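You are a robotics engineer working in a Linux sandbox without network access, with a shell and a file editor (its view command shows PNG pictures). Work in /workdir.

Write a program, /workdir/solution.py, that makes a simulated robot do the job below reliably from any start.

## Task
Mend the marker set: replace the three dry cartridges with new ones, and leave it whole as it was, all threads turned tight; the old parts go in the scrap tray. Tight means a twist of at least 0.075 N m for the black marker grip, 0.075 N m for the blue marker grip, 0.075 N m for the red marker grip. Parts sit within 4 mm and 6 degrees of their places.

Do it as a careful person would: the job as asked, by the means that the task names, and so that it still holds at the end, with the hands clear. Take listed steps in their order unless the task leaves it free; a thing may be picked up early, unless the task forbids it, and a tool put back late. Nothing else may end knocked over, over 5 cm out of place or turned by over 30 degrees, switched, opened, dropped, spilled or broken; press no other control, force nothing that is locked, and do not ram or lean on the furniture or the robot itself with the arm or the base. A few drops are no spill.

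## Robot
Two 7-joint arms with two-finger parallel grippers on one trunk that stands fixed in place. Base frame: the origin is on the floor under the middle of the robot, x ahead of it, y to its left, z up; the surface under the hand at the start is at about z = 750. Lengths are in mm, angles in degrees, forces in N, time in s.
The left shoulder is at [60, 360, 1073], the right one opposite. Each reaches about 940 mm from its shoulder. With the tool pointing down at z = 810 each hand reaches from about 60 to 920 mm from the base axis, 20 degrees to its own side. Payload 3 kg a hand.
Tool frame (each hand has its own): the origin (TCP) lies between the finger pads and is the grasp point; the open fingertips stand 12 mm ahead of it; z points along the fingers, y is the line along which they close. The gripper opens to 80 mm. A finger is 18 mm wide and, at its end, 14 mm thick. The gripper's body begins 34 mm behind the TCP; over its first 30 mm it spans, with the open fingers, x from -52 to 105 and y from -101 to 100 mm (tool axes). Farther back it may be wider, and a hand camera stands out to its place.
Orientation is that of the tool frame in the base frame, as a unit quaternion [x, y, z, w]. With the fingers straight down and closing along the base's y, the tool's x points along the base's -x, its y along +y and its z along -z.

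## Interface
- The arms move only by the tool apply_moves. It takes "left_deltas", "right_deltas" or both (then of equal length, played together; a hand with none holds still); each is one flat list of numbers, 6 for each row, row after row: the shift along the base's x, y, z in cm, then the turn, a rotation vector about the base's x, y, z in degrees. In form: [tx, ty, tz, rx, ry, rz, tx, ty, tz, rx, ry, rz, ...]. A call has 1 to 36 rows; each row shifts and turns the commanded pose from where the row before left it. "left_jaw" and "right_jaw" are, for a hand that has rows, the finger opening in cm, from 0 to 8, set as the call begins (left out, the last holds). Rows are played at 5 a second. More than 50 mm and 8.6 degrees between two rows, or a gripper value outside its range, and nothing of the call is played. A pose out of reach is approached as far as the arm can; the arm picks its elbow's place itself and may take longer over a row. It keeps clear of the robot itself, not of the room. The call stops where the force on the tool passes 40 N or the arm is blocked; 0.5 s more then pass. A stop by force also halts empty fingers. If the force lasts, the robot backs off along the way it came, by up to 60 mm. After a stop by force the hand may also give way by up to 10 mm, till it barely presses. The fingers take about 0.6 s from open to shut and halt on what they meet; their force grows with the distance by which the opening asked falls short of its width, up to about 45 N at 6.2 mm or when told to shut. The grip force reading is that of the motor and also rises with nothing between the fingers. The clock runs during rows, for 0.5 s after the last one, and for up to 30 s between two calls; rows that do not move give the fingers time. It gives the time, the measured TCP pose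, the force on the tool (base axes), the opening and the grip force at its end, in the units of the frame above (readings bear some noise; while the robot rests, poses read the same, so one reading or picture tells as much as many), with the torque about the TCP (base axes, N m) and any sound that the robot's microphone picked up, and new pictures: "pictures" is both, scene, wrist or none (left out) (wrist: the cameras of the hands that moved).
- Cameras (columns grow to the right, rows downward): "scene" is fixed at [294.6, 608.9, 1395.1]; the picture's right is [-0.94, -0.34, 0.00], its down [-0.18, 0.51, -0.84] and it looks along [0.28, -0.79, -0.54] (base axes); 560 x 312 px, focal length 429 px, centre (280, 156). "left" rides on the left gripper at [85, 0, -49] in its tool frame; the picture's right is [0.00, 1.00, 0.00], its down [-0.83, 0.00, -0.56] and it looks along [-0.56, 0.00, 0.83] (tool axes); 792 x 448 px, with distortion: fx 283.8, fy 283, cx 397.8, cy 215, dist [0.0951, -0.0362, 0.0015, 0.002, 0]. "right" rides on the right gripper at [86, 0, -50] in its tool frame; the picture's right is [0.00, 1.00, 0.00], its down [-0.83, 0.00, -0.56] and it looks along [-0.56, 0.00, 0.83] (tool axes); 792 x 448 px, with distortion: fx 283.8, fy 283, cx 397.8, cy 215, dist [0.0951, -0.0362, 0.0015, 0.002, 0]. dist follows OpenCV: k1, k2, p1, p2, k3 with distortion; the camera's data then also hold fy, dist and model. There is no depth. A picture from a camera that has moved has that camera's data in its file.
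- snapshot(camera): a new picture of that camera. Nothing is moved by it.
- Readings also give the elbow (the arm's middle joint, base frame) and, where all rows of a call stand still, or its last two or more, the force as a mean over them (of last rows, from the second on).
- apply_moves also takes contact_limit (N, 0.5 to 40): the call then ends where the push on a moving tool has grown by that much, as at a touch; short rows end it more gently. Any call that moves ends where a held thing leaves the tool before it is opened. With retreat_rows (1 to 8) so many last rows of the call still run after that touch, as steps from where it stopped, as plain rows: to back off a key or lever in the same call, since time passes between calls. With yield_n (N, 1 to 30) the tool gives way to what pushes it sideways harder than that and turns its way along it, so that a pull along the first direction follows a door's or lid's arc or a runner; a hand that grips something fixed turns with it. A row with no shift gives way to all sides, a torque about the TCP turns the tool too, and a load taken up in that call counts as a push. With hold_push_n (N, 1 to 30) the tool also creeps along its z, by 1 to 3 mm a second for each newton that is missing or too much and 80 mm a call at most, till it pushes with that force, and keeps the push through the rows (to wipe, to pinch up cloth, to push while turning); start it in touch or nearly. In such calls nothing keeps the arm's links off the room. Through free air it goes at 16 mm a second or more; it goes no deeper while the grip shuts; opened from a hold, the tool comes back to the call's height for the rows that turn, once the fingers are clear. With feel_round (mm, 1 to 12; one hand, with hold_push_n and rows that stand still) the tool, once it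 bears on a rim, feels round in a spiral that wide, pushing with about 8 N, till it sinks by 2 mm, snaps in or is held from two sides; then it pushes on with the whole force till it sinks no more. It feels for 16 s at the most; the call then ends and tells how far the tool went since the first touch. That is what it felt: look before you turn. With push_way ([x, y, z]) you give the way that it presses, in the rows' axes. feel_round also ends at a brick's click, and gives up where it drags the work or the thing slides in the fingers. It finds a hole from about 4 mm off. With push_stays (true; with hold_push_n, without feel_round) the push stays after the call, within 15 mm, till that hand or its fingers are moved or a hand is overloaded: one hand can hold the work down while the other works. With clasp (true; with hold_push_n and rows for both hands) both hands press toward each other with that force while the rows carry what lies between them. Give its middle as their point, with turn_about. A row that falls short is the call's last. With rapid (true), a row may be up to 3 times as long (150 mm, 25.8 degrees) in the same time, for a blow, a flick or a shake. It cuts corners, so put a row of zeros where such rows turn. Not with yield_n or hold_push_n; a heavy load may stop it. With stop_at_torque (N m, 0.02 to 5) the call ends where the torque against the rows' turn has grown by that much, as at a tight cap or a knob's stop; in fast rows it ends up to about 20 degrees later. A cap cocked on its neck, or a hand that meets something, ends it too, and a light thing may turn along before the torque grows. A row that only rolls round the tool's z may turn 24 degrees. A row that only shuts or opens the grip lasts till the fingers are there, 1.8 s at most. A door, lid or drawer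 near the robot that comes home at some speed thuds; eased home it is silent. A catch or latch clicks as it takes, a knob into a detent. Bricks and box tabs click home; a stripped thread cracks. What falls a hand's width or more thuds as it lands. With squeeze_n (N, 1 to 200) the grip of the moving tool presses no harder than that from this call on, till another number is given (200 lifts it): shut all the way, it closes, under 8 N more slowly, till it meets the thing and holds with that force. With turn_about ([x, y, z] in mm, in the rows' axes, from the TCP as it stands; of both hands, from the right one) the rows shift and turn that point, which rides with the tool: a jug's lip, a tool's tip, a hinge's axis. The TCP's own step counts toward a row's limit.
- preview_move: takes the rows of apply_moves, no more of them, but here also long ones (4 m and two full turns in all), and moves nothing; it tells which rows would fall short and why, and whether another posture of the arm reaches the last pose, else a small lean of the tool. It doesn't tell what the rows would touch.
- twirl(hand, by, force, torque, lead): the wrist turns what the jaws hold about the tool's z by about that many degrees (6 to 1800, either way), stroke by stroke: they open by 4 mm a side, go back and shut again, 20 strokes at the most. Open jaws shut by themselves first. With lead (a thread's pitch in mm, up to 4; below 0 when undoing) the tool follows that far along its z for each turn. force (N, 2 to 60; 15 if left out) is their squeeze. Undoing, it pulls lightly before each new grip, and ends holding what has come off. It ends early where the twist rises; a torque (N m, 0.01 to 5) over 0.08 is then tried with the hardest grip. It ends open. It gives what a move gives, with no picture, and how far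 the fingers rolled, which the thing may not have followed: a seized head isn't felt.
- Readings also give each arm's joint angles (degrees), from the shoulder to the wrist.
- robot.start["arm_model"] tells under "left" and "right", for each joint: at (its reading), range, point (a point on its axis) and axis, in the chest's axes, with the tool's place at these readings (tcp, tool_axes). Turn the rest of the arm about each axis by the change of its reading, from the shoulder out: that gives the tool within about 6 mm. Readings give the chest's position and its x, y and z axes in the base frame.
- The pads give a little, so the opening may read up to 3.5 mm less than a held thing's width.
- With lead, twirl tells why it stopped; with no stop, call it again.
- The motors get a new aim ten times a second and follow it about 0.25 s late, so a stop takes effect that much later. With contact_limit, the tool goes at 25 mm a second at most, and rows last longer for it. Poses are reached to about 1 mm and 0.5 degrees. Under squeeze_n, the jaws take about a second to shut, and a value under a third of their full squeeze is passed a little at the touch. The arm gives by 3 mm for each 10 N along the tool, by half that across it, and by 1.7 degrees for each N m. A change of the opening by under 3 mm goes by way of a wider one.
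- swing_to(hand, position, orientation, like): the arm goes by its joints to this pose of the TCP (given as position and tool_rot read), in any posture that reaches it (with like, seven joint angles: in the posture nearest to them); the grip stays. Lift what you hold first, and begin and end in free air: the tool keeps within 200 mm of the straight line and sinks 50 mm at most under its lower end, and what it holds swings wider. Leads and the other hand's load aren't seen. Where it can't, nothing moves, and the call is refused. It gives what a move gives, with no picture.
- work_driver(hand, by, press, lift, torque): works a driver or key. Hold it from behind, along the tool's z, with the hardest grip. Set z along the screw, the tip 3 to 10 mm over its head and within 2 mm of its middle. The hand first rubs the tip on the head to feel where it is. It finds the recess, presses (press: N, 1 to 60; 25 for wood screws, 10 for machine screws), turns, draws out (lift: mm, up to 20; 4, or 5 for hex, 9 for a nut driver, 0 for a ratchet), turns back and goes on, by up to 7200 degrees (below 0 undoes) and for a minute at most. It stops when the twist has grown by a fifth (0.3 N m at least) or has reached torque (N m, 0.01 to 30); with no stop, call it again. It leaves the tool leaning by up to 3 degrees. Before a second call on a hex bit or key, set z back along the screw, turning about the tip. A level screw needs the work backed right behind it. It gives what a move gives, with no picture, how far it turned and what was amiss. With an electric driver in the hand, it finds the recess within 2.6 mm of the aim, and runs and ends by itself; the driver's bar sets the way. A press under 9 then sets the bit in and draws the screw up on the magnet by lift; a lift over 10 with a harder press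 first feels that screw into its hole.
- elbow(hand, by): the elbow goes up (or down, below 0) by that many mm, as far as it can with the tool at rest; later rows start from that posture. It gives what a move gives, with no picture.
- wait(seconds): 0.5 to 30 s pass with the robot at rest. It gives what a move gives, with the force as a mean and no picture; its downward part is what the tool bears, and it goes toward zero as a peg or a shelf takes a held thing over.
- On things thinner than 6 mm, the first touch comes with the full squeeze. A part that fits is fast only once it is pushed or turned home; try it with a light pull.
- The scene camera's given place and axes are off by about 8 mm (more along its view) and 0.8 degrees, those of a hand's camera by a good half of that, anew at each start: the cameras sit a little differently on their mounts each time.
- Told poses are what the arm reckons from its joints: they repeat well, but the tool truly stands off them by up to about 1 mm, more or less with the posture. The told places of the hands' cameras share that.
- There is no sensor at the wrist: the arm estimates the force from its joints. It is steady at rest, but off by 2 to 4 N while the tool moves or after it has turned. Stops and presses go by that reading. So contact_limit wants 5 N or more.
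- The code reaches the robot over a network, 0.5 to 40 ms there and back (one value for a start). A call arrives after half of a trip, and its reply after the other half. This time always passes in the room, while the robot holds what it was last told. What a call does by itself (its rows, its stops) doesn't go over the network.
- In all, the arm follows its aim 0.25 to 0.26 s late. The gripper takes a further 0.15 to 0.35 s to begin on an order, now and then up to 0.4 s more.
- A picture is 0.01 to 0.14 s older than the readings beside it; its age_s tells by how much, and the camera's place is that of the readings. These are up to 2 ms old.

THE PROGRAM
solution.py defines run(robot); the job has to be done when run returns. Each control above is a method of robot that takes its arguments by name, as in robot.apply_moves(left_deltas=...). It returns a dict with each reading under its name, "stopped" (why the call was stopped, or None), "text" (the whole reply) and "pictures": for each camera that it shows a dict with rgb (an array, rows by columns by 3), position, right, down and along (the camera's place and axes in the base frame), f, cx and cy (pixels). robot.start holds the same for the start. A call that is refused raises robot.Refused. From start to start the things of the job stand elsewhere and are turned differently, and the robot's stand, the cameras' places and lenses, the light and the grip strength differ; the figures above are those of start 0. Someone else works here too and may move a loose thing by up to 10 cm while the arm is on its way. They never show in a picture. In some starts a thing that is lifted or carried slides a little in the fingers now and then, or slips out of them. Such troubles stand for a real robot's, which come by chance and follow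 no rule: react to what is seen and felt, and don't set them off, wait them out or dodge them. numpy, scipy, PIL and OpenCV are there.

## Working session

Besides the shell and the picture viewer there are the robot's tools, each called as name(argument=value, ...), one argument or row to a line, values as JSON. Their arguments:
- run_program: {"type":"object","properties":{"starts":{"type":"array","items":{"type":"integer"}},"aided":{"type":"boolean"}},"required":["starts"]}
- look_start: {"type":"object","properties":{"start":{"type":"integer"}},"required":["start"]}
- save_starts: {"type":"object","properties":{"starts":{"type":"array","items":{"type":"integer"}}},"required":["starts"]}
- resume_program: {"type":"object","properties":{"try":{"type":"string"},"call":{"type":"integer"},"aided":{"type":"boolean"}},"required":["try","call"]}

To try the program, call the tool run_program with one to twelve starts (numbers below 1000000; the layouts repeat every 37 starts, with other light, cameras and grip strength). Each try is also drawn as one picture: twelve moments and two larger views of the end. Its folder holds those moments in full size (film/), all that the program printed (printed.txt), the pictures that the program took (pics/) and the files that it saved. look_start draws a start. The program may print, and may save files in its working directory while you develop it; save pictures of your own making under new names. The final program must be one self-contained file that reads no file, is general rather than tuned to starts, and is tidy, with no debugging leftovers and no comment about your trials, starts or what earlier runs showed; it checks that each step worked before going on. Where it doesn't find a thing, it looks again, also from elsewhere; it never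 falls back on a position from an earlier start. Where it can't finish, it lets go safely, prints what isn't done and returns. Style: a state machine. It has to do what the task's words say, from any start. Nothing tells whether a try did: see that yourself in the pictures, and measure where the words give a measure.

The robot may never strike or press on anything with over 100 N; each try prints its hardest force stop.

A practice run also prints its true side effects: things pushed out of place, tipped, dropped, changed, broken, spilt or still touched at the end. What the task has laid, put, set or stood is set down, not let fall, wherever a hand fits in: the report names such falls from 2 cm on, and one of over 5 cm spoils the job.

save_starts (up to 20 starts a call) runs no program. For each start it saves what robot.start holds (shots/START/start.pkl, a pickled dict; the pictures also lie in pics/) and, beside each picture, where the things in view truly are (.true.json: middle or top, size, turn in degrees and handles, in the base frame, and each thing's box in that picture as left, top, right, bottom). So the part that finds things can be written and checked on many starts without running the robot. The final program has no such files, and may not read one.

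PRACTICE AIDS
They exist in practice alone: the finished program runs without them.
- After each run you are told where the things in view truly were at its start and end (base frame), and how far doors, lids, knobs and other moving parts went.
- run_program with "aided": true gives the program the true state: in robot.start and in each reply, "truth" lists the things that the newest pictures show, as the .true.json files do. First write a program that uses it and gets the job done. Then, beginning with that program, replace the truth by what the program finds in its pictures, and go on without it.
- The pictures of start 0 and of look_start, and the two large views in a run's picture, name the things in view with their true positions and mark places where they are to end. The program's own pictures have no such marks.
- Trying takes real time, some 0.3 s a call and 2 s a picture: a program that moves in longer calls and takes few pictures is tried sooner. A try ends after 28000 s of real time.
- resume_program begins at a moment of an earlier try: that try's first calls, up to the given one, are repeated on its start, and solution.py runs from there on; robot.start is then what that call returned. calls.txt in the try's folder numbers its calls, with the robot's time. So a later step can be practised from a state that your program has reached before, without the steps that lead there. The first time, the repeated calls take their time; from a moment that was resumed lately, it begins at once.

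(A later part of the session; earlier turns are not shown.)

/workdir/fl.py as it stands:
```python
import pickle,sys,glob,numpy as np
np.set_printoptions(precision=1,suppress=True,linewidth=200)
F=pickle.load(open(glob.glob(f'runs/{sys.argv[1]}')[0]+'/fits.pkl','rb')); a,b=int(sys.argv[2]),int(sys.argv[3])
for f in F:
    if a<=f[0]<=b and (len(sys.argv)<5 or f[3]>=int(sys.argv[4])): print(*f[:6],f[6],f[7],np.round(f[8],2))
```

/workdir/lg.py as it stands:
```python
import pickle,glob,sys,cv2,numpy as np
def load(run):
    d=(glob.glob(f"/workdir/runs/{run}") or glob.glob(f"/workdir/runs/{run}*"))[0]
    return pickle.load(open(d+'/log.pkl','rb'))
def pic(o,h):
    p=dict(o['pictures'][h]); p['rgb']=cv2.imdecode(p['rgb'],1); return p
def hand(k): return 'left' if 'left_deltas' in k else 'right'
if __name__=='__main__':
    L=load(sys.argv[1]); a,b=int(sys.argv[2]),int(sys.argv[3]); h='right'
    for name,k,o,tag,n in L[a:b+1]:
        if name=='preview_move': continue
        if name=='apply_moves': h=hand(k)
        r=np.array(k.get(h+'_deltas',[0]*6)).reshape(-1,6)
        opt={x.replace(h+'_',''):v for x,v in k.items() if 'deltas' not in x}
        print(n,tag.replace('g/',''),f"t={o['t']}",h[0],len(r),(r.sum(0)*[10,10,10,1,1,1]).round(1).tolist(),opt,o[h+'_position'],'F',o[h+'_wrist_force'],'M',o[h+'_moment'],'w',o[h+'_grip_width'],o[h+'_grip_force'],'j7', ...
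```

View /workdir/v/a.png

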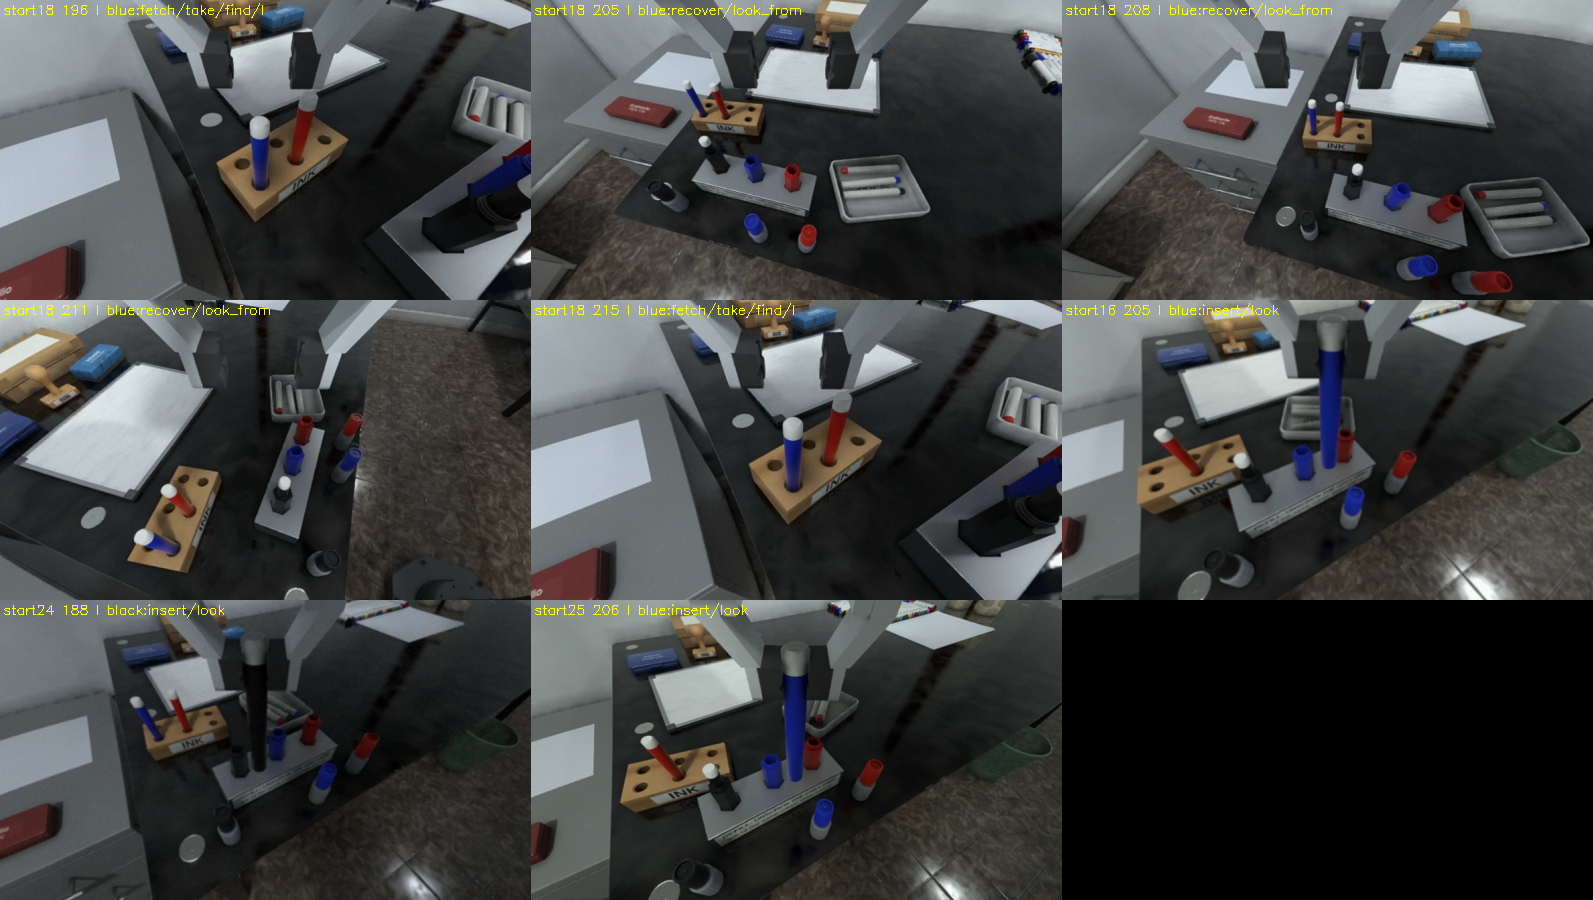

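```bash
cd /workdir && python3 lg.py 016_start24 334 358 | cut -c1-230;  python3 fl.py 016_start24 326 360 | cut -c1-150; python3 - <<'E'
from lg import *
L=load('016_start24')
for name,k,o,tag,n in L:
    if name=='twirl': print(n,k,o['text'][-420:].replace('\n',' | ')[-200:],o['stopped'])
E
```

```text
334 red:tighten/take/approach/use/travel/try_travel/move t=601.0 l 18 [-56.4, 573.8, 86.9, -0.1, -0.2, 40.0] {} [619.9, 511.5, 1008.8] F [0.1, 0.0, -1.3] M [0.24, 0.04, -0.07] w 33.4 0.0 j7 -15.8 
336 red:tighten/take/approach/try_travel/move t=607.7 r 30 [56.2, 447.2, -88.1, -0.2, 0.2, 200.5] {} [676.3, -61.7, 923.5] F [0.2, 0.5, -1.1] M [-0.1, -0.18, -0.04] w 32.8 0.0 j7 -169.2 
337 red:tighten/take/find/look t=608.4 r 1 [0.3, -1.1, -0.5, 0.2, -0.1, -0.2] {'pictures': 'wrist'} [676.9, -63.1, 922.7] F [-0.3, 0.3, -0.9] M [-0.09, -0.14, -0.05] w 32.8 0.1 j7 -169.3 
338 red:tighten/take/move t=609.2 r 1 [0.1, -1.9, -8.0, 0.2, 0.0, -0.1] {} [676.8, -65.2, 914.3] F [1.5, 1.4, -1.4] M [-0.18, 0.05, -0.03] w 32.8 0.1 j7 -169.0 
339 red:tighten/take/feel t=611.8 r 5 [0.0, 0.0, -50.0, 0.0, 0.0, 0.0] {'contact_limit': 5} [676.6, -65.2, 864.8] F [-3.1, 0.3, 0.9] M [-0.06, -0.22, 0.03] w 32.8 0.0 j7 -168.1 
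340 red:tighten/take t=613.3 r 2 [0.0, 0.0, 0.0, 0.0, 0.0, 0.0] {'squeeze_n': 22.0, 'jaw': 0.0} [676.5, -64.9, 864.9] F [-2.4, -0.9, 1.2] M [0.13, -0.18, 0.03] w 21.6 22.4 j7 -168.2 
341 red:tighten/screw t=616.2 r 12 [0.0, 0.0, -1.4, 0.0, 0.0, -260.0] {} [677.4, -64.8, 864.0] F [-3.7, 0.0, 1.9] M [-0.66, 0.02, -0.82] w 21.3 23.0 j7 68.6 
342 red:tighten/screw t=617.3 r 1 [0.0, 0.0, 0.0, 0.0, 0.0, 0.0] {'jaw': 3.3} [677.4, -64.8, 864.0] F [-4.2, -0.9, 2.3] M [-0.76, 0.25, -0.9] w 33.4 0.0 j7 68.5 
343 red:tighten/screw t=620.2 r 12 [0.0, 0.0, 0.0, 0.0, 0.0, 260.0] {} [676.7, -65.1, 864.0] F [-2.9, -0.6, 2.0] M [-0.09, -0.11, 0.04] w 33.4 0.1 j7 -168.7 
344 red:tighten/screw t=622.8 r 2 [0.0, 0.0, 0.0, 0.0, 0.0, 0.0] {'squeeze_n': 22.0, 'jaw': 0.0} [676.8, -65.5, 863.9] F [-1.1, -0.2, -0.1] M [-0.04, 0.0, 0.03] w 21.1 22.5 j7 -168.7 
345 red:tighten/screw t=625.7 r 12 [0.0, 0.0, -1.4, 0.0, 0.0, -260.0] {} [677.3, -64.9, 862.9] F [-4.9, 0.0, 2.4] M [-0.77, 0.08, -0.74] w 21.1 22.3 j7 68.5 
346 red:tighten/screw t=626.8 r 1 [0.0, 0.0, 0.0, 0.0, 0.0, 0.0] {'jaw': 3.3} [677.2, -64.8, 862.9] F [-4.3, 0.1, 1.2] M [-0.86, 0.17, -0.75] w 33.0 0.1 j7 68.3 
347 red:tighten/screw t=629.7 r 12 [0.0, 0.0, 0.0, 0.0, 0.0, 260.0] {} [676.5, -65.0, 863.1] F [-3.0, 0.3, 2.3] M [-0.12, -0.19, 0.0] w 33.0 0.0 j7 -168.9 
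348 red:tighten/screw t=631.6 r 2 [0.0, 0.0, 0.0, 0.0, 0.0, 0.0] {'squeeze_n': 22.0, 'jaw': 0.0} [676.5, -65.1, 862.3] F [-2.6, 0.5, 0.8] M [-0.18, -0.27, -0.09] w 21.6 22.0 j7 -168.7 
349 red:tighten/screw t=634.6 r 12 [0.0, 0.0, -1.2, 0.0, 0.0, -260.0] {} [676.7, -65.9, 861.5] F [-6.0, -3.3, 0.9] M [-0.77, 0.1, -0.56] w 21.1 20.8 j7 68.3 
350 red:tighten t=636.1 r 1 [0.0, 0.0, 0.0, 0.0, 0.0, 0.0] {'jaw': 3.3} [676.8, -65.2, 861.6] F [-3.3, -1.2, 1.9] M [-0.69, 0.21, -0.79] w 33.0 0.1 j7 68.0 
351 red:tighten t=637.8 r 6 [0.0, 0.0, 0.0, 0.0, 0.0, 130.0] {} [676.8, -64.8, 861.7] F [-2.9, -0.6, 1.3] M [-0.32, -0.04, -0.28] w 33.0 0.0 j7 -50.1 
352 red:tighten t=650.1 r 1 [0, 0, 0, 0, 0, 0] {'hand': 'right', 'by': 200, 'force': 20.0, 'torque': 0.1275, 'lead': 2.0} [676.1, -64.7, 861.4] F [-1.9, -0.2, 1.0] M [-0.35, 0.0, -0.38] w 33.2 0.1 j7 -38.2 STOP
353 red:tighten t=652.7 r 2 [0.0, 0.0, 0.0, 0.0, 0.0, 0.0] {'squeeze_n': 7.0, 'jaw': 0.0} [676.1, -64.7, 861.4] F [-1.8, 0.0, 0.3] M [-0.37, 0.01, -0.39] w 21.8 7.7 j7 -38.2 
354 red:tighten t=653.5 r 1 [0.0, 0.0, 0.0, 0.0, 0.0, 3.5] {} [676.0, -64.5, 861.4] F [-3.2, -0.6, 0.5] M [-0.22, -0.08, -0.33] w 21.8 7.9 j7 -41.2 
355 red:tighten t=654.6 r 1 [0.0, 0.0, 0.0, 0.0, 0.0, 0.0] {'jaw': 3.3} [676.0, -64.6, 861.4] F [-3.2, -0.5, 0.6] M [-0.28, -0.11, -0.33] w 32.8 0.1 j7 -41.2 
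356 red:tighten/move t=655.5 r 2 [0.0, 0.0, 60.0, 0.0, 0.0, 0.0] {} [676.4, -65.2, 921.3] F [-2.1, -0.7, 0.9] M [-0.22, 0.07, -0.41] w 32.8 0.0 j7 -40.4 
357 red:tighten/find/look t=656.2 r 1 [0.0, 0.0, 0.0, 0.0, 0.0, 0.0] {'pictures': 'wrist'} [676.6, -65.1, 921.4] F [-2.5, -0.2, 0.8] M [-0.25, -0.02, -0.34] w 32.8 0.1 j7 -40.4 
326 held red grip 1 0 0 [ 0.   0.6 -0.3] [-0.   0.6 38.8] [ 0.  0. -1.]
326 fit_flat holder 1 0.75 572 [-0.   1.2  0.4 -0. ] [678.4  -5.3 749.3] [0. 0. 1.]
337 fit_flat holder 1 0.9 644 [ 0.4 -1.4  0.3  0.2] [678.8  -6.7 749.2] [0. 0. 1.]
337 fit_stick red grip 1 0.94 134 [-0.4 -0.4 -0.1] [676.9 -65.  826.2] [0. 0. 1.]
357 fit_flat holder 1 0.96 415 [-1.  -0.4 -0.4 -1.6] [677.8  -7.  748.4] [0. 0. 1.]
357 fit_stick red grip 1 0.95 175 [-0.1 -0.1 -0.4] [674.7 -65.  821.9] [0. 0. 1.]
272 {'hand': 'left', 'by': 200, 'force': 20.0, 'torque': 0.1275, 'lead': 2.0}  chest position: [-0.0, 0.2, 1073.0] | chest axes: [[1.0, 0.0, 0.0], [0.0, 1.0, 0.0], [0.0, 0.0, 1.0]] | fingers rolled: 2.0 | strokes: 2 | stopped: the twist at the wrist rose to the torque asked for the twist at the wrist rose to the torque asked for
310 {'hand': 'right', 'by': 200, 'force': 20.0, 'torque': 0.1275, 'lead': 2.0}  chest position: [-0.0, 0.2, 1073.0] | chest axes: [[1.0, 0.0, 0.0], [0.0, 1.0, 0.0], [0.0, 0.0, 1.0]] | fingers rolled: 3.0 | strokes: 2 | stopped: the twist at the wrist rose to the torque asked for the twist at the wrist rose to the torque asked for
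352 {'hand': 'right', 'by': 200, 'force': 20.0, 'torque': 0.1275, 'lead': 2.0}  chest position: [-0.0, 0.2, 1073.0] | chest axes: [[1.0, 0.0, 0.0], [0.0, 1.0, 0.0], [0.0, 0.0, 1.0]] | fingers rolled: 2.0 | strokes: 2 | stopped: the twist at the wrist rose to the torque asked for the twist at the wrist rose to the torque asked for
```

```bash
cd /workdir; ls; cat build.sh; wc -l src/*; cat src/10_head* src/20_plan* src/30_arm*
```

```text
aimerr.py
base.py
build.sh
cal
cam0.py
fl.py
layouts.py
lg.py
mont.py
pics
pp.sh
runs
sh.py
shots
show.py
solution.py
solution_dev_015.py
solution_truth_014.py
src
src_014
start0
t_band.py
t_cal.py
t_geo.py
t_held.py
t_hook.py
t_map.py
t_plan.py
t_replay.py
t_search.py
t_show.py
t_survey.py
t_tray.py
t_x.py
tab.py
v
vt.py
#!/bin/bash
# build.sh truth | dev | final
cd /workdir
case $1 in
truth) cat src/10_head.py src/20_plan.py src/30_arm.py src/50_bench.py src/dev_truth.py src/60_choice.py src/70_job.py src/dev_log.py > solution.py;;
dev) cat src/10_head.py src/20_plan.py src/30_arm.py src/40_*.py src/50_bench.py src/55_*.py src/60_choice.py src/70_job.py src/dev_log.py > solution.py;;
final) cat src/10_head.py src/20_plan.py src/30_arm.py src/40_*.py src/50_bench.py src/55_*.py src/60_choice.py src/70_job.py > solution.py;;
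esac
python3 -c "import ast;ast.parse(open('solution.py').read())" && wc -l solution.py
   81 src/10_head.py
   96 src/20_plan.py
  138 src/30_arm.py
  231 src/40_vision.py
  141 src/50_bench.py
  317 src/55_eyes.py
  154 src/60_choice.py
  388 src/70_job.py
  113 src/dev_log.py
  110 src/dev_truth.py
   47 src/exp_torque.py
 1816 total
"""Refill three markers: grips off, dry cartridges to the tray, new ones in, grips back on and tight.

Lengths are in mm, angles in degrees, forces in N, twists in N m.  A hand's pose is its TCP, a yaw about the
vertical and a tilt; the fingers always close along a level line.  With yaw 0 and tilt 0 they point down and the
camera is on the robot's side; a positive tilt points them away from the camera's side.
"""
from collections import namedtuple
from enum import Enum
from itertools import permutations, product

import cv2
import numpy as np
from scipy.spatial.transform import Rotation

UP = np.array([0.0, 0.0, 1.0])
SIDE = {"right": 1, "left": -1}
COLOURS = ("red", "blue", "black")

# Sizes of the parts.  Heights count from the table, or from the part's own foot.
TABLE_GUESS = 750.0
HOLDER_HALF, HOLDER_TOP, HOLDER_SHIFT = (28.0, 90.0), 34.0, -4.0
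SOCKET_PITCH = 58.0
BARREL_RADIUS, NECK_RADIUS, SHOULDER, MOUTH, BORE_FLOOR = 11.8, 8.5, 73.4, 79.4, 9.4
GRIP_RADIUS, GRIP_GREY, GRIP_LENGTH, CAP_RADIUS, CAP_TAPER = 11.0, 36.5, 70.0, 9.15, 0.94
THREAD_PITCH, THREAD_TURN = 2.0, 730.0
INK_RADIUS, INK_BODY, INK_LENGTH, INK_PLUG, PLUG_TAPER, INK_FOOT = 6.0, 5.8, 95.0, 9.0, 0.9, 5.0
BLOCK_HALF, BLOCK_TOP = (30.0, 62.0), 30.0
TRAY_HALF, TRAY_CORNER, TRAY_RIM, TRAY_FLOOR, TRAY_WALL = (62.5, 50.0), 10.0, 22.0, 4.0, 3.0

# How the parts are held: the grip by its upper edge with the cap just under the palm, a cartridge near its top.
GRIP_HOLD = 38.5
INK_HOLD = 86.5
TWIST_NEEDED = 0.075

Pose = namedtuple("Pose", "p yaw tilt")


class Stuck(Exception):
    """A step cannot be carried out."""


def unit(v):
    return v / np.maximum(np.linalg.norm(v, axis=-1, keepdims=True), 1e-9)


def dot(a, b):
    return np.sum(a * b, axis=-1, keepdims=True)


def wrap(angle, period=360.0):
    return (angle + period / 2) % period - period / 2


def heading(yaw):
    """The level unit vector at this yaw."""
    a = np.radians(yaw)
    return np.stack([np.cos(a), np.sin(a), np.zeros_like(a)], -1)


def bearing(v):
    return np.degrees(np.arctan2(v[..., 1], v[..., 0]))


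def at_height(p, z):
    return np.array([p[0], p[1], z])


def rotation(vector):
    return Rotation.from_rotvec(vector, degrees=True).as_matrix()


def turned(yaw):
    """Axes, as columns, of a thing that stands upright at this yaw."""
    return np.stack([heading(yaw), heading(yaw + 90.0), UP], -1)


def tool_axes(yaw, tilt):
    """The tool's axes as columns; takes arrays too."""
    yaw, tilt = np.broadcast_arrays(np.asarray(yaw, float), np.asarray(tilt, float))
    ahead, c, s = heading(yaw), np.cos(np.radians(tilt))[..., None], np.sin(np.radians(tilt))[..., None]
    return np.stack([-c * ahead - s * UP, heading(yaw + 90.0), s * ahead - c * UP], -1)


# ---------------------------------------------------------------------------------------------- reach and clearance

UPPER_ARM, FOREARM, FOREARM_KINK, WRIST_BACK, WRIST_OFFSET = 326.6, 392.8, 12.1, 207.0, 88.0
STRETCH_LIMIT, HOPELESS = 700.0, 100.0
Posture = namedtuple("Posture", "stretch bend roll wrist")
Block = namedtuple("Block", "p yaw half radius top")


def excess(value, limit, scale):
    """A cost that is 0 up to the limit and 1 at one scale beyond it."""
    return (np.maximum(value - limit, 0) / scale) ** 2


def posture(shoulder, side, p, yaw, tilt):
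    """The elbow-up posture for these poses: shoulder-to-wrist distance, joints 6 and 7, and the wrist's place."""
    axes = tool_axes(yaw, tilt)
    z = axes[..., 2]
    hub = p - WRIST_BACK * z
    back = unit(shoulder - hub) + UP
    for _ in range(8):
        offset = unit(back - dot(back, z) * z)
        wrist = hub + WRIST_OFFSET * offset
        line = unit(wrist - shoulder)
        span = np.linalg.norm(wrist - shoulder, axis=-1, keepdims=True)
        dip = np.arccos(np.clip((span ** 2 + FOREARM ** 2 - UPPER_ARM ** 2) / (2 * span * FOREARM), -1, 1))
        dip = dip + np.radians(FOREARM_KINK)
        back = np.sin(dip) * unit(UP - dot(UP, line) * line) - np.cos(dip) * line
    level_roll = side * (bearing(p - shoulder) - yaw)
    roll = -side * np.degrees(np.arctan2(dot(offset, axes[..., 1]), dot(offset, axes[..., 0])))[..., 0]
    bend = np.degrees(np.arcsin(np.clip(dot(back, offset), -1, 1)))[..., 0]
    return Posture(span[..., 0], bend, level_roll + wrap(roll - level_roll), wrist)


def strain(shoulder, side, p, yaw, tilt):
    """How awkward these poses are for the arm: 0 is easy, HOPELESS is out of its range."""
    q = posture(shoulder, side, p, yaw, tilt)
    roll = np.abs(q.roll + 45.0)
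    sideways = np.sin(np.radians(tilt)) * np.sin(np.radians(yaw - bearing(p - shoulder)))
    awkward = excess(q.stretch, 660, 20) + excess(35, q.bend, 10) + excess(roll, 100, 15) + (sideways / 0.4) ** 2
    return awkward + excess(q.stretch, STRETCH_LIMIT, 0.8) + excess(12, q.bend, 1) + excess(roll, 145, 1)


def box_skin(low, high, step):
    grids = [np.linspace(a, b, max(2, int(np.ceil((b - a) / step)) + 1)) for a, b in zip(low, high)]
    points = np.stack(np.meshgrid(*grids), -1).reshape(-1, 3)
    return points[np.any(np.isclose(points, low) | np.isclose(points, high), axis=1)]


def finger_boxes(opening):
    """The fingers as boxes in the tool's frame."""
    boxes = []
    for inner, outer, half, z0, z1 in ((0, 14, 9, -6, 12), (8, 22, 10, -20, -6), (10, 26, 11, -34, -20)):
        near, far = opening / 2 + inner, opening / 2 + outer
        boxes += [((-half, near, z0), (half, far, z1)), ((-half, -far, z0), (half, -near, z1))]
    return boxes


def hand_skin(opening):
    """Points on the fingers, the hand's body, its camera and the last link, in the tool's frame."""
    body = [((-21, -101, -55), (21, 101, -34)), ((-31, -102, -110), (31, 102, -55)), ((-53, -19, -82), (-28, 19, -43))]
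    camera = box_skin((-13, -14, -13), (13, 14, 13), 7) @ Rotation.from_euler("y", 34, degrees=True).as_matrix()
    stalk = np.linspace((30, 0, -84), (78, 0, -62), 7)
    link = [46 * heading(a) - z * UP for a in range(0, 360, 20) for z in range(110, 261, 25)]
    return np.vstack([box_skin(*b, 6) for b in finger_boxes(opening)] + [box_skin(*b, 11) for b in body]
                     + [camera + (90, 0, -66), stalk, link])


def column(p, radius, top):
    return Block(p, 0.0, (0.0, 0.0), radius, top)


def gap_to(points, block):
    """Distance of points from an upright block with rounded corners."""
    c, s = np.cos(np.radians(block.yaw)), np.sin(np.radians(block.yaw))
    dx, dy = points[..., 0] - float(block.p[0]), points[..., 1] - float(block.p[1])
    u, v = np.abs(float(c) * dx + float(s) * dy) - block.half[0], np.abs(float(c) * dy - float(s) * dx) - block.half[1]
    beside = np.hypot(np.maximum(u, 0), np.maximum(v, 0)) + np.minimum(np.maximum(u, v), 0) - block.radius
    return np.maximum(beside, points[..., 2] - float(block.top))


def clearance(shoulder, side, p, yaw, tilt, skin, blocks, table):
    """The least gap between the hand's skin at each pose and the blocks or the table."""
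    axes = tool_axes(yaw, tilt).astype(np.float32)
    skin = skin.astype(np.float32) @ np.swapaxes(axes, -1, -2) + np.asarray(p, np.float32)[..., None, :]
    wrist = posture(shoulder, side, p, yaw, tilt).wrist
    gap = np.minimum(skin[..., 2].min(-1), wrist[..., 2] - 75) - table
    for block in blocks:
        gap = np.minimum(gap, np.minimum(gap_to(skin, block).min(-1), gap_to(wrist, block) - 75))
    return gap


def grid(*values):
    """Every combination of the values, as one flat array for each of them."""
    return [g.ravel() for g in np.meshgrid(*[np.asarray(v, float) for v in values])]


# ------------------------------------------------------------------------------------------------------------ the arms

ROW_SHIFT, ROW_TURN, ROW_ROLL, MAX_ROWS = 40.0, 7.6, 22.0, 36


def between(a, b, share):
    return Pose(*(u + share * (v - u) for u, v in zip(a, b)))


def raised(pose, by):
    return pose._replace(p=pose.p + by * UP)


def at_level(pose, other):
    return pose._replace(p=at_height(pose.p, other.p[2]))


def steps_along(start, path, shift=ROW_SHIFT, roll=ROW_ROLL):
    """The path cut into poses that lie one row apart."""
    poses = []
    for goal in path:
        swing, tip = goal.yaw - start.yaw, goal.tilt - start.tilt
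        way = np.linalg.norm(goal.p - start.p)
        only_rolls = max(abs(start.tilt), abs(goal.tilt)) < 0.3 and way < 2
        count = int(np.ceil(max(way / shift, np.hypot(swing, tip) / (roll if only_rolls else ROW_TURN), 1)))
        poses += [between(start, goal, (k + 1) / count) for k in range(count)]
        start = goal
    return poses


def stacked(poses):
    return Pose(*(np.array(column) for column in zip(*poses)))


class Arm:
    """One arm with its gripper and camera."""

    def __init__(self, robot, name):
        start = robot.start
        self.robot, self.name, self.side = robot, name, SIDE[name]
        self.shoulder = start["chest position"] + start["arm_model"][name]["point"][0] @ np.array(start["chest axes"])
        self.home = Pose(np.array([620.0, -510.0 * self.side, 1010.0]), 0.0, 0.0)
        self.camera_error = np.zeros(6)
        self.read(start)
        self.aim, self.drift = self.pose, np.zeros(6)
        self.eye = (start["pictures"][name]["position"] - self.pose.p) @ self.axes

    def read(self, reply):
        self.reply = reply
        p = np.array(reply[f"{self.name}_position"], float)
        self.axes = Rotation.from_quat(reply[f"{self.name}_tool_rot"]).as_matrix()
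        rough_yaw = bearing(p - self.shoulder) - self.side * reply[f"{self.name}_joint angles"][6]
        yaw = rough_yaw + wrap(bearing(self.axes[:, 1]) - 90.0 - rough_yaw)
        self.pose = Pose(p, yaw, np.degrees(np.arctan2(self.axes[:, 2] @ heading(yaw), -self.axes[2, 2])))
        self.width = reply[f"{self.name}_grip_width"]

    def strain(self, pose):
        return strain(self.shoulder, self.side, *pose)

    def clearance(self, pose, skin, blocks, table):
        return clearance(self.shoulder, self.side, *pose, skin, blocks, table)

    def rows(self, poses):
        p, axes, rows = self.aim.p + self.drift[:3], rotation(self.drift[3:]) @ tool_axes(*self.aim[1:]), []
        for goal in poses:
            turn = Rotation.from_matrix(tool_axes(*goal[1:]) @ axes.T).as_rotvec(degrees=True)
            rows += [float(v) for v in (*(goal.p - p) / 10, *turn)]
            p, axes = goal.p, tool_axes(*goal[1:])
        return rows

    def note_drift(self):
        """In free air, most of the gap between aim and reading is drift; the next row takes it out."""
        turn = Rotation.from_matrix(self.axes @ tool_axes(*self.aim[1:]).T).as_rotvec(degrees=True)
        if np.linalg.norm(self.pose.p - self.aim.p) > 4.0 or np.linalg.norm(turn) > 1.2:
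            self.aim = self.pose
        else:
            self.drift = 0.7 * np.concatenate([self.pose.p - self.aim.p, turn])

    def send(self, poses, opening=None, **options):
        """Plays one row for each pose and keeps track of the pose that the arm aims at."""
        if opening is not None:
            options[f"{self.name}_jaw"] = opening / 10
        self.read(self.robot.apply_moves(**{f"{self.name}_deltas": self.rows(poses)}, **options))
        self.drift = np.zeros(6)
        if not self.reply["stopped"]:
            self.aim = poses[-1]
            return True
        way = stacked([between(a, b, share) for a, b in zip([self.aim] + poses, poses) for share in np.linspace(0, 1, 51)])
        miss = np.linalg.norm(way.p - self.pose.p, axis=1) + 0.3 * np.hypot(way.yaw - self.pose.yaw, way.tilt - self.pose.tilt)
        self.aim = Pose(*(v[np.argmin(miss)] for v in way)) if miss.min() < 3.0 else self.pose
        return False

    def move(self, *path, shift=ROW_SHIFT, roll=ROW_ROLL, **options):
        """Follows the path; False if the move was stopped."""
        poses = steps_along(self.aim, path, shift, roll)
        return all(self.send(poses[first:first + MAX_ROWS], **options) for first in range(0, len(poses), MAX_ROWS))

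    def can_follow(self, path):
        poses = steps_along(self.aim, path)
        poses = poses[:-1][::len(poses) // (MAX_ROWS - 1) + 1] + poses[-1:]
        return "every row is in reach" in self.robot.preview_move(**{f"{self.name}_deltas": self.rows(poses)})["text"]

    def feel(self, goal, shift=6.0):
        """Goes to the goal by touch; False if something is in the way.  A touch counts when it repeats."""
        origin, touched = self.aim, None
        for attempt in range(6):
            if self.move(goal, shift=shift, contact_limit=5 + attempt // 2):
                return True
            if touched is not None and np.linalg.norm(self.pose.p - touched) < 1.2:
                break
            touched, shift = self.pose.p, 2.0
            self.move(between(self.aim, origin, min(1.0, 3.0 / max(np.linalg.norm(touched - origin.p), 0.1))))
        return False

    def open(self, opening):
        self.send([self.aim], opening)

    def shut(self, force):
        self.send([self.aim] * 2, 0.0, squeeze_n=force)

    def twirl(self, squeeze, torque):
        """Screws down what lies between the fingers; True once the twist has risen to the torque."""
        self.read(self.robot.twirl(hand=self.name, by=200, force=squeeze, torque=torque, lead=THREAD_PITCH))
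        self.aim = self.pose._replace(tilt=0.0)
        return "rose to the torque" in (self.reply["stopped"] or "")

    def raise_elbow(self):
        """Tilted poses push the elbow aside; this brings it back over the shoulder."""
        if 25.0 < abs(self.reply[f"{self.name}_joint angles"][2]):
            self.read(self.robot.elbow(hand=self.name, by=400))
            self.note_drift()

    def look(self):
        self.send([self.aim], pictures="wrist")
        self.note_drift()
        return View(self.reply["pictures"][self.name], self)
```

```bash
cd /workdir; cat src/40_vision* src/50_bench*
```

```text
# ------------------------------------------------------------------------------------------------- pictures and shapes

Place = namedtuple("Place", "p axes")
Shape = namedtuple("Shape", "outline low high colour taper", defaults=[1.0])
Body = namedtuple("Body", "shapes place")
Match = namedtuple("Match", "place change support count")
SCAN_STEP, ROUND = 2.5, 32


def to_world(place, points):
    return place.p + points @ place.axes.T


def to_local(place, points):
    return (points - place.p) @ np.linalg.inv(place.axes).T


def disc(radius, at=(0.0, 0.0), corners=ROUND):
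    return at + radius * heading(np.arange(corners) * 360.0 / corners)[:, :2]


def rectangle(half, at=(0.0, 0.0), radius=0.0):
    quarters = [heading(90.0 * k + np.linspace(0, 90, 4 if radius else 1))[:, :2] for k in range(4)]
    signs = ((1, 1), (-1, 1), (-1, -1), (1, -1))
    return at + np.vstack([np.subtract(half, radius) * sign + radius * arc for sign, arc in zip(signs, quarters)])


def faces(shape):
    """The planes round a convex prism, as outward normals and offsets: its sides, then its foot and its top."""
    along = unit(np.roll(shape.outline, -1, 0) - shape.outline)
    sides = np.column_stack([along[:, 1], -along[:, 0], np.zeros(len(along))])
    offsets = np.sum(sides[:, :2] * shape.outline, 1)
    return np.vstack([sides, -UP, UP]), np.append(offsets, (-shape.low, shape.high))


def hidden(bodies, eye, points):
    """Which of the points lie behind one of the bodies."""
    points = points + 1.5 * unit(eye - points)
    covered = np.zeros(len(points), bool)
    for body in bodies:
        start = to_local(body.place, eye)
        rays = to_local(body.place, points) - start
        for shape in body.shapes:
            normals, offsets = faces(shape)
            slope = rays @ normals.T + 1e-9
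            crossing = (offsets - normals @ start) / slope
            covered |= np.where(slope < 0, crossing, 0.0).max(1) < np.where(slope > 0, crossing, 1.0).min(1).clip(None, 1.0)
    return covered


def contour(shape, eye, step):
    """Points along the prism's outline as seen from the eye, and the outline's direction at each."""
    normals, offsets = faces(shape)
    *sides, foot, top = normals @ eye > offsets
    sides, count = np.array(sides), len(shape.outline)
    low = np.column_stack([shape.outline, np.full(count, shape.low)])
    high = low.mean(0) + shape.taper * (low - low.mean(0)) + (shape.high - shape.low) * UP
    lines = ((low, np.roll(low, -1, 0), sides != foot), (high, np.roll(high, -1, 0), sides != top),
             (low, high, sides != np.roll(sides, 1)))
    starts = np.vstack([a[shown] for a, _, shown in lines])
    spans = np.vstack([(b - a)[shown] for a, b, shown in lines])
    lengths = np.linalg.norm(spans, axis=1)
    ends = np.cumsum(lengths)
    marks = np.arange(step / 2, lengths.sum(), step)
    line = np.searchsorted(ends, marks)
    return starts[line] + spans[line] * (1 - (ends[line] - marks) / lengths[line])[:, None], unit(spans[line])


def likeness(rgb, colour):
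    """How much the pixels look like that colour; a difference of 1 is a clear contrast."""
    r, g, b = np.moveaxis(rgb + 10.0, -1, 0)
    if colour == "red":
        return 3.0 * (r - g) / (r + g)
    if colour == "blue":
        return 3.0 * (b - g) / (b + g)
    if colour == "wood":
        return 6.0 * (g - b) / (g + b)
    if colour == "black":
        return -2.0 * np.log(np.maximum(np.maximum(r, g), b))
    return 2.0 * np.log(np.minimum(np.minimum(r, g), b))


class View:
    """A picture from a hand's camera.  What the fingers cover reads as NaN."""

    def __init__(self, picture, arm):
        self.arm, self.tool, self.width, self.load = arm, Place(arm.pose.p, arm.axes), arm.width, []
        self.told = Place(np.array(picture["position"]), np.stack([picture[k] for k in ("right", "down", "along")], -1))
        self.focal = np.array([picture["f"], picture.get("fy", picture["f"])])
        self.centre = np.array([picture["cx"], picture["cy"]])
        self.distortion = picture.get("dist", np.zeros(5))
        self.whole = cv2.GaussianBlur(picture["rgb"].astype(np.float32), (0, 0), 0.7)
        self.remount()

    def mounted(self, error):
        """The camera's place if it sits off its mount by this shift and turn."""
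        return Place(to_world(self.told, error[:3]), self.told.axes @ rotation(error[3:]))

    def remount(self):
        self.camera, self.rgb = self.mounted(self.arm.camera_error), self.whole.copy()
        for box in finger_boxes(self.width):
            corners = self.project(to_world(self.tool, np.stack(grid(*zip(*box)), -1)))
            hull = cv2.convexHull(np.round(corners).astype(np.int32))
            cv2.fillConvexPoly(self.rgb, hull, (np.nan,) * 3)

    def project(self, points, camera=None):
        x, y, depth = np.moveaxis(to_local(camera or self.camera, points), -1, 0)
        x, y = x / np.maximum(depth, 1.0), y / np.maximum(depth, 1.0)
        k1, k2, p1, p2, k3 = self.distortion
        r2 = np.minimum(x * x + y * y, 2.6)
        scale = 1 + r2 * (k1 + r2 * (k2 + r2 * k3))
        bent = (x * scale + 2 * p1 * x * y + p2 * (r2 + 2 * x * x), y * scale + 2 * p2 * x * y + p1 * (r2 + 2 * y * y))
        return np.where((r2 < 2.6)[..., None], self.centre + self.focal * np.stack(bent, -1), -1000.0)

    def pixels(self, at):
        flat = at.reshape(len(at), -1, 2).astype(np.float32)
        found = cv2.remap(self.rgb, flat, None, cv2.INTER_LINEAR, borderValue=(np.nan,) * 3)
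        return found.reshape(*at.shape[:-1], 3)

    def colours(self, points):
        return self.pixels(self.project(points))


class Edges:
    """A body's outline in one view, with the steps in the picture that each of its points may belong to."""

    def __init__(self, view, camera, body, others, reach):
        eye, parts = to_local(body.place, camera.p), []
        for shape in body.shapes:
            if shape.colour:
                middle = np.append(shape.outline.mean(0), (shape.low + shape.high) / 2)
                points, ways = contour(shape, eye, 4.0 * np.linalg.norm(eye - middle) / view.focal[0])
                on_end = (np.abs(ways[:, 2]) < 0.5) & (len(shape.outline) == ROUND)
                worth = np.where(on_end, 2.5, 1.0) * (0.4 if shape.colour == "black" else 1.0)
                parts.append((points, ways, worth, np.tile(middle, (len(points), 1)), np.full(len(points), shape.colour)))
        points, ways, worth, middles, colours = (np.concatenate(column) for column in zip(*parts))
        at, ahead, inside = (view.project(to_world(body.place, q), camera) for q in (points, points + 0.2 * ways, middles))
        along = unit(ahead - at)
        outward = along[:, ::-1] * (1, -1)
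        outward *= np.sign(dot(outward, at - inside))
        self.offsets = np.arange(-reach - 2.0, reach + 2.1, 0.5)
        across = at[:, None] + self.offsets[:, None] * outward[:, None]
        profile = np.mean([view.pixels(across + k * along[:, None]) for k in (-1.5, 0.0, 1.5)], 0)
        keep = np.isfinite(profile[:, len(self.offsets) // 2, 0])
        keep &= ~hidden([body, *others, *view.load], camera.p, to_world(body.place, points))
        self.view, self.points, self.at, self.outward, self.colours = view, points[keep], at[keep], outward[keep], colours[keep]
        self.worth = worth[keep]
        self.find_steps(profile[keep])

    def find_steps(self, profile):
        """Finds the peaks of contrast across the outline and weighs them by how well their inner side fits."""
        inner, outer = profile[:, :-8], profile[:, 8:]
        slope = np.linalg.norm(profile[:, 4:] - profile[:, :-4], axis=-1)
        before, peak, after = slope[:, 1:-3], slope[:, 2:-2], slope[:, 3:-1]
        self.offsets = self.offsets[4:-4] + 0.25 * (after - before) / np.maximum(2 * peak - before - after, 1e-6)
        weight = (peak >= before) * (peak > after) * np.clip(peak / (8.0 + 0.06 * (inner + outer).mean(-1)) - 0.5, 0, 1)
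        for colour in set(self.colours):
            own = self.colours == colour
            inside = likeness(inner[own], colour)
            least = {"grey": 1.0, "wood": 0.8, "white": 0.35, "black": 0.35}.get(colour, 0.0)
            weight[own] *= np.clip(2.5 * (inside - likeness(outer[own], colour)), least, 1)
            if colour in ("red", "blue", "wood"):
                weight[own] *= np.clip(4.0 * inside - 1.0, 0, 1)
            else:
                weight[own] *= np.clip(3.0 - 4.0 * np.maximum(likeness(inner[own], "red"), likeness(inner[own], "blue")), 0, 1)
        self.weight = np.nan_to_num(weight)
        self.offsets = np.where(self.weight > 0, self.offsets, 0.0)

    def shift(self, place, camera):
        """How far outward the points move, in pixels, with the body and the camera in these places."""
        return dot(self.view.project(to_world(place, self.points), camera) - self.at, self.outward)[:, 0]


def fit(views, shapes, arrange, spread, others=(), reaches=(10.0, 3.0)):
    """Moves a body till its outline lies on edges in the views.

    arrange(change) gives the body's place and the cameras' places; spread is how far each number of the change is
    expected to be from 0.  The match's support is the share of the outline that has found an edge.
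    """
    spread, change = np.asarray(spread, float), np.zeros(len(spread))
    for reach in reaches:
        place, cameras = arrange(change)
        seen = [Edges(view, camera, Body(shapes, place), others, reach) for view, camera in zip(views, cameras)]
        nudged = [arrange(change + 0.05 * step) for step in np.eye(len(change))]
        slopes = np.stack([np.concatenate([e.shift(moved, c) for e, c in zip(seen, eyes)]) for moved, eyes in nudged], -1) / 0.05
        offsets, weight, worth = (np.concatenate([getattr(e, k) for e in seen]) for k in ("offsets", "weight", "worth"))
        step = np.zeros(len(change))
        for blur in np.geomspace(0.7 * reach, 0.8, 14):
            miss = offsets - (slopes @ step)[:, None]
            pull = weight * np.exp(-0.5 * (miss / blur) ** 2)
            share = worth[:, None] * pull / (pull.sum(1, keepdims=True) + 0.15) / (3.0 * blur) ** 2
            stiffness = slopes.T @ (slopes * share.sum(1)[:, None]) + np.diag(spread ** -2)
            step = step + np.linalg.solve(stiffness, slopes.T @ (share * miss).sum(1) - (change + step) / spread ** 2)
        change = change + step
    found = (weight * (np.abs(offsets - (slopes @ step)[:, None]) < 1.3)).max(1, initial=0.0)
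    return Match(arrange(change)[0], change, float(found @ worth / (worth.sum() + 3.0)), float(worth.sum()))


def scan(views, contrasts, middle, reach, turns, allowed=None, most=4):
    """The best places, within reach of the middle, for a thing that shows these contrasts.

    Each contrast is a colour, a point of the thing that should look like it, and a point that should do so less.
    allowed(points, axes) tells at which of the points the thing can be when it is turned like that.
    """
    size, margin = int(reach / SCAN_STEP), 44
    line = SCAN_STEP * np.arange(-size - margin, size + margin + 1)
    floor = middle + np.stack([*np.meshgrid(line, line, indexing="ij"), np.zeros((len(line),) * 2)], -1)
    total, count = np.zeros((2, len(turns), 2 * size + 1, 2 * size + 1), np.float32)
    for view in views:
        planes = {}
        for k, axes in enumerate(turns):
            for colour, *pair in contrasts:
                values = []
                for x, y, z in np.round(np.array(pair) @ axes.T / (SCAN_STEP, SCAN_STEP, 1.0)).astype(int):
                    if (colour, z) not in planes:
                        planes[colour, z] = likeness(view.colours(floor + z * UP), colour)
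                    values.append(planes[colour, z][margin + x:len(line) - margin + x, margin + y:len(line) - margin + y])
                contrast = np.clip(values[0] - values[1], -0.5, 1.0)
                shown = np.isfinite(contrast)
                total[k] += np.where(shown, contrast, 0.0)
                count[k] += shown
    score, found = total / (count + 0.5 * len(contrasts)), []
    if allowed:
        score[~np.array([allowed(floor[margin:-margin, margin:-margin], axes) for axes in turns])] = -1.0
    for _ in range(most):
        k, i, j = np.unravel_index(np.argmax(score), score.shape)
        found.append((float(score[k, i, j]), Place(floor[margin + i, margin + j], turns[k])))
        score[np.arange(k - 1, k + 2) % len(turns), max(i - 4, 0):i + 5, max(j - 4, 0):j + 5] = -1.0
    return found


# ---------------------------------------------------------------------------------------------- what is on the table

Spot = namedtuple("Spot", "p yaw")
Hold = namedtuple("Hold", "foot axis")
TableMap = namedtuple("TableMap", "corner room")
MAP_STEP = 3.0
TRAY_SHAPES = [Shape(rectangle(TRAY_HALF, radius=TRAY_CORNER) / 1.02, 0.0, TRAY_RIM, "white", 1.02)]
BLOCK_SHAPES = [Shape(rectangle(BLOCK_HALF), 0.0, BLOCK_TOP, "wood")]


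def leaning(axis):
    """Axes, as columns, whose third one is this."""
    return rotation(unit(np.cross(UP, axis)) * np.degrees(np.arccos(np.clip(axis[2], -1, 1))))


def standing(spot):
    return Place(spot.p, turned(spot.yaw))


class Stick:
    """A marker's grip with its cap, or a cartridge: a round thing with a foot and an axis."""

    def __init__(self, kind, colour):
        self.kind, self.colour = kind, colour
        if kind == "grip":
            self.name, self.length, self.radius, self.hold = f"{colour} grip", GRIP_LENGTH, GRIP_RADIUS, GRIP_HOLD
            self.shapes = [Shape(disc(GRIP_RADIUS), 0.4, GRIP_GREY - 2.5, "grey"),
                           Shape(disc(CAP_RADIUS), GRIP_GREY, GRIP_LENGTH, colour, CAP_TAPER)]
        else:
            self.name, self.length, self.radius, self.hold = f"{kind} {colour} cartridge", INK_LENGTH, INK_RADIUS, INK_HOLD
            body, plug = (colour, "white") if kind == "new" else ("white", colour)
            self.shapes = [Shape(disc(INK_BODY), 0.0, INK_LENGTH - INK_PLUG, body),
                           Shape(disc(INK_RADIUS), INK_LENGTH - INK_PLUG, INK_LENGTH, plug, PLUG_TAPER)]
        self.place = "lost" if kind == "new" else "barrel"
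        self.foot, self.axis = None, UP

    @property
    def upright(self):
        return self.axis[2] > 0.95

    @property
    def middle(self):
        return self.foot + self.axis * self.length / 2

    def body(self):
        return Body(self.shapes, Place(self.foot, leaning(self.axis)))

    def block(self, trim=0.0):
        if self.upright:
            return column(self.foot, self.radius, self.foot[2] + self.length - trim)
        return Block(self.middle, bearing(self.axis), (self.length / 2 * np.hypot(*self.axis[:2]), 0.0), self.radius,
                     self.middle[2] + self.length / 2 * abs(self.axis[2]) + self.radius)


class Marker:
    def __init__(self, colour):
        self.colour, self.socket, self.tight = colour, 0.0, False
        self.grip, self.dry, self.new = self.sticks = [Stick(kind, colour) for kind in ("grip", "dry", "new")]

    def seat_height(self, stick):
        """How high over the table the stick's foot is when it is on or in this marker."""
        if stick.kind != "grip":
            return BORE_FLOOR
        return SHOULDER + THREAD_PITCH * THREAD_TURN / 360 * (self.new.place == "barrel" and not self.tight)

    def shapes(self):
        """The barrel with all that is in and on it, round the marker's own axis."""
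        shapes = [Shape(disc(BARREL_RADIUS, corners=6), INK_FOOT, SHOULDER, self.colour),
                  Shape(disc(NECK_RADIUS), SHOULDER, MOUTH, self.colour)]
        for stick in self.sticks:
            if stick.place == "barrel":
                up = self.seat_height(stick)
                shapes += [shape._replace(low=shape.low + up, high=shape.high + up) for shape in stick.shapes]
        return shapes


class Bench:
    """Where everything was last seen."""

    def __init__(self):
        self.table = TABLE_GUESS
        self.holder = self.tray = self.ink_block = self.table_map = None
        self.markers = [Marker(colour) for colour in COLOURS]
        self.sticks = [stick for marker in self.markers for stick in marker.sticks]

    def by_holder(self, ahead, left, up=0.0):
        return at_height(self.holder.p, self.table) + turned(self.holder.yaw) @ (ahead, left, up)

    def seat(self, marker, stick):
        """Where the stick's foot is when it is on or in its marker."""
        return self.by_holder(0.0, marker.socket, marker.seat_height(stick))

    def bare_round(self, points):
        """How far the table is bare round each of the points."""
        corner, room = self.table_map
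        cells = np.clip(np.round((points - corner)[..., :2] / MAP_STEP).astype(int), 0, len(room) - 1)
        return room[cells[..., 0], cells[..., 1]]

    def settle_sticks(self):
        for marker in self.markers:
            for stick in marker.sticks:
                if stick.place == "barrel":
                    stick.foot, stick.axis = self.seat(marker, stick), UP

    def holder_shapes(self, sockets=None):
        outline = rectangle(HOLDER_HALF, (HOLDER_SHIFT, 0.0))
        shapes = [Shape(outline, 0.0, HOLDER_TOP - 0.1, None), Shape(outline, HOLDER_TOP - 0.1, HOLDER_TOP, "white")]
        for marker, socket in zip(self.markers, sockets or [marker.socket for marker in self.markers]):
            shapes += [shape._replace(outline=shape.outline + (0.0, socket)) for shape in marker.shapes()]
        return shapes

    def bodies(self, skip=None):
        """Everything that may hide something, without the thing to skip."""
        found = [stick.body() for stick in self.sticks if stick is not skip and stick.place in ("block", "table", "tray")]
        if self.holder is not None and self.holder is not skip:
            found.append(Body(self.holder_shapes(), standing(self.holder)))
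        if self.ink_block is not None and self.ink_block is not skip:
            found.append(Body(BLOCK_SHAPES, standing(self.ink_block)))
        return found

    def holder_block(self):
        return Block(self.by_holder(HOLDER_SHIFT, 0.0), self.holder.yaw, HOLDER_HALF, 0.0, self.table + HOLDER_TOP)

    def blocks(self, skip=(), trim=0.0):
        """Everything that a hand must keep clear of.  Upright grips count as lower by trim."""
        found = [self.holder_block()]
        for marker in self.markers:
            socket = self.by_holder(0.0, marker.socket)
            found += [column(socket, BARREL_RADIUS, self.table + SHOULDER), column(socket, NECK_RADIUS, self.table + MOUTH)]
        found += [stick.block(trim * (stick.kind == "grip")) for stick in self.sticks
                  if stick not in skip and stick.place not in ("hand", "lost")]
        if self.ink_block is not None:
            found.append(Block(*self.ink_block, BLOCK_HALF, 0.0, self.table + BLOCK_TOP))
        if self.tray is not None:
            axes, (a, b), wall = turned(self.tray.yaw), TRAY_HALF, TRAY_WALL / 2
            for sign in (1, -1):
                for offset, half in (((sign * (a - wall), 0, 0), (wall, b)), ((0, sign * (b - wall), 0), (a, wall))):
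                    found.append(Block(self.tray.p + axes @ offset, self.tray.yaw, half, 0.0, self.table + TRAY_RIM))
        return found
```

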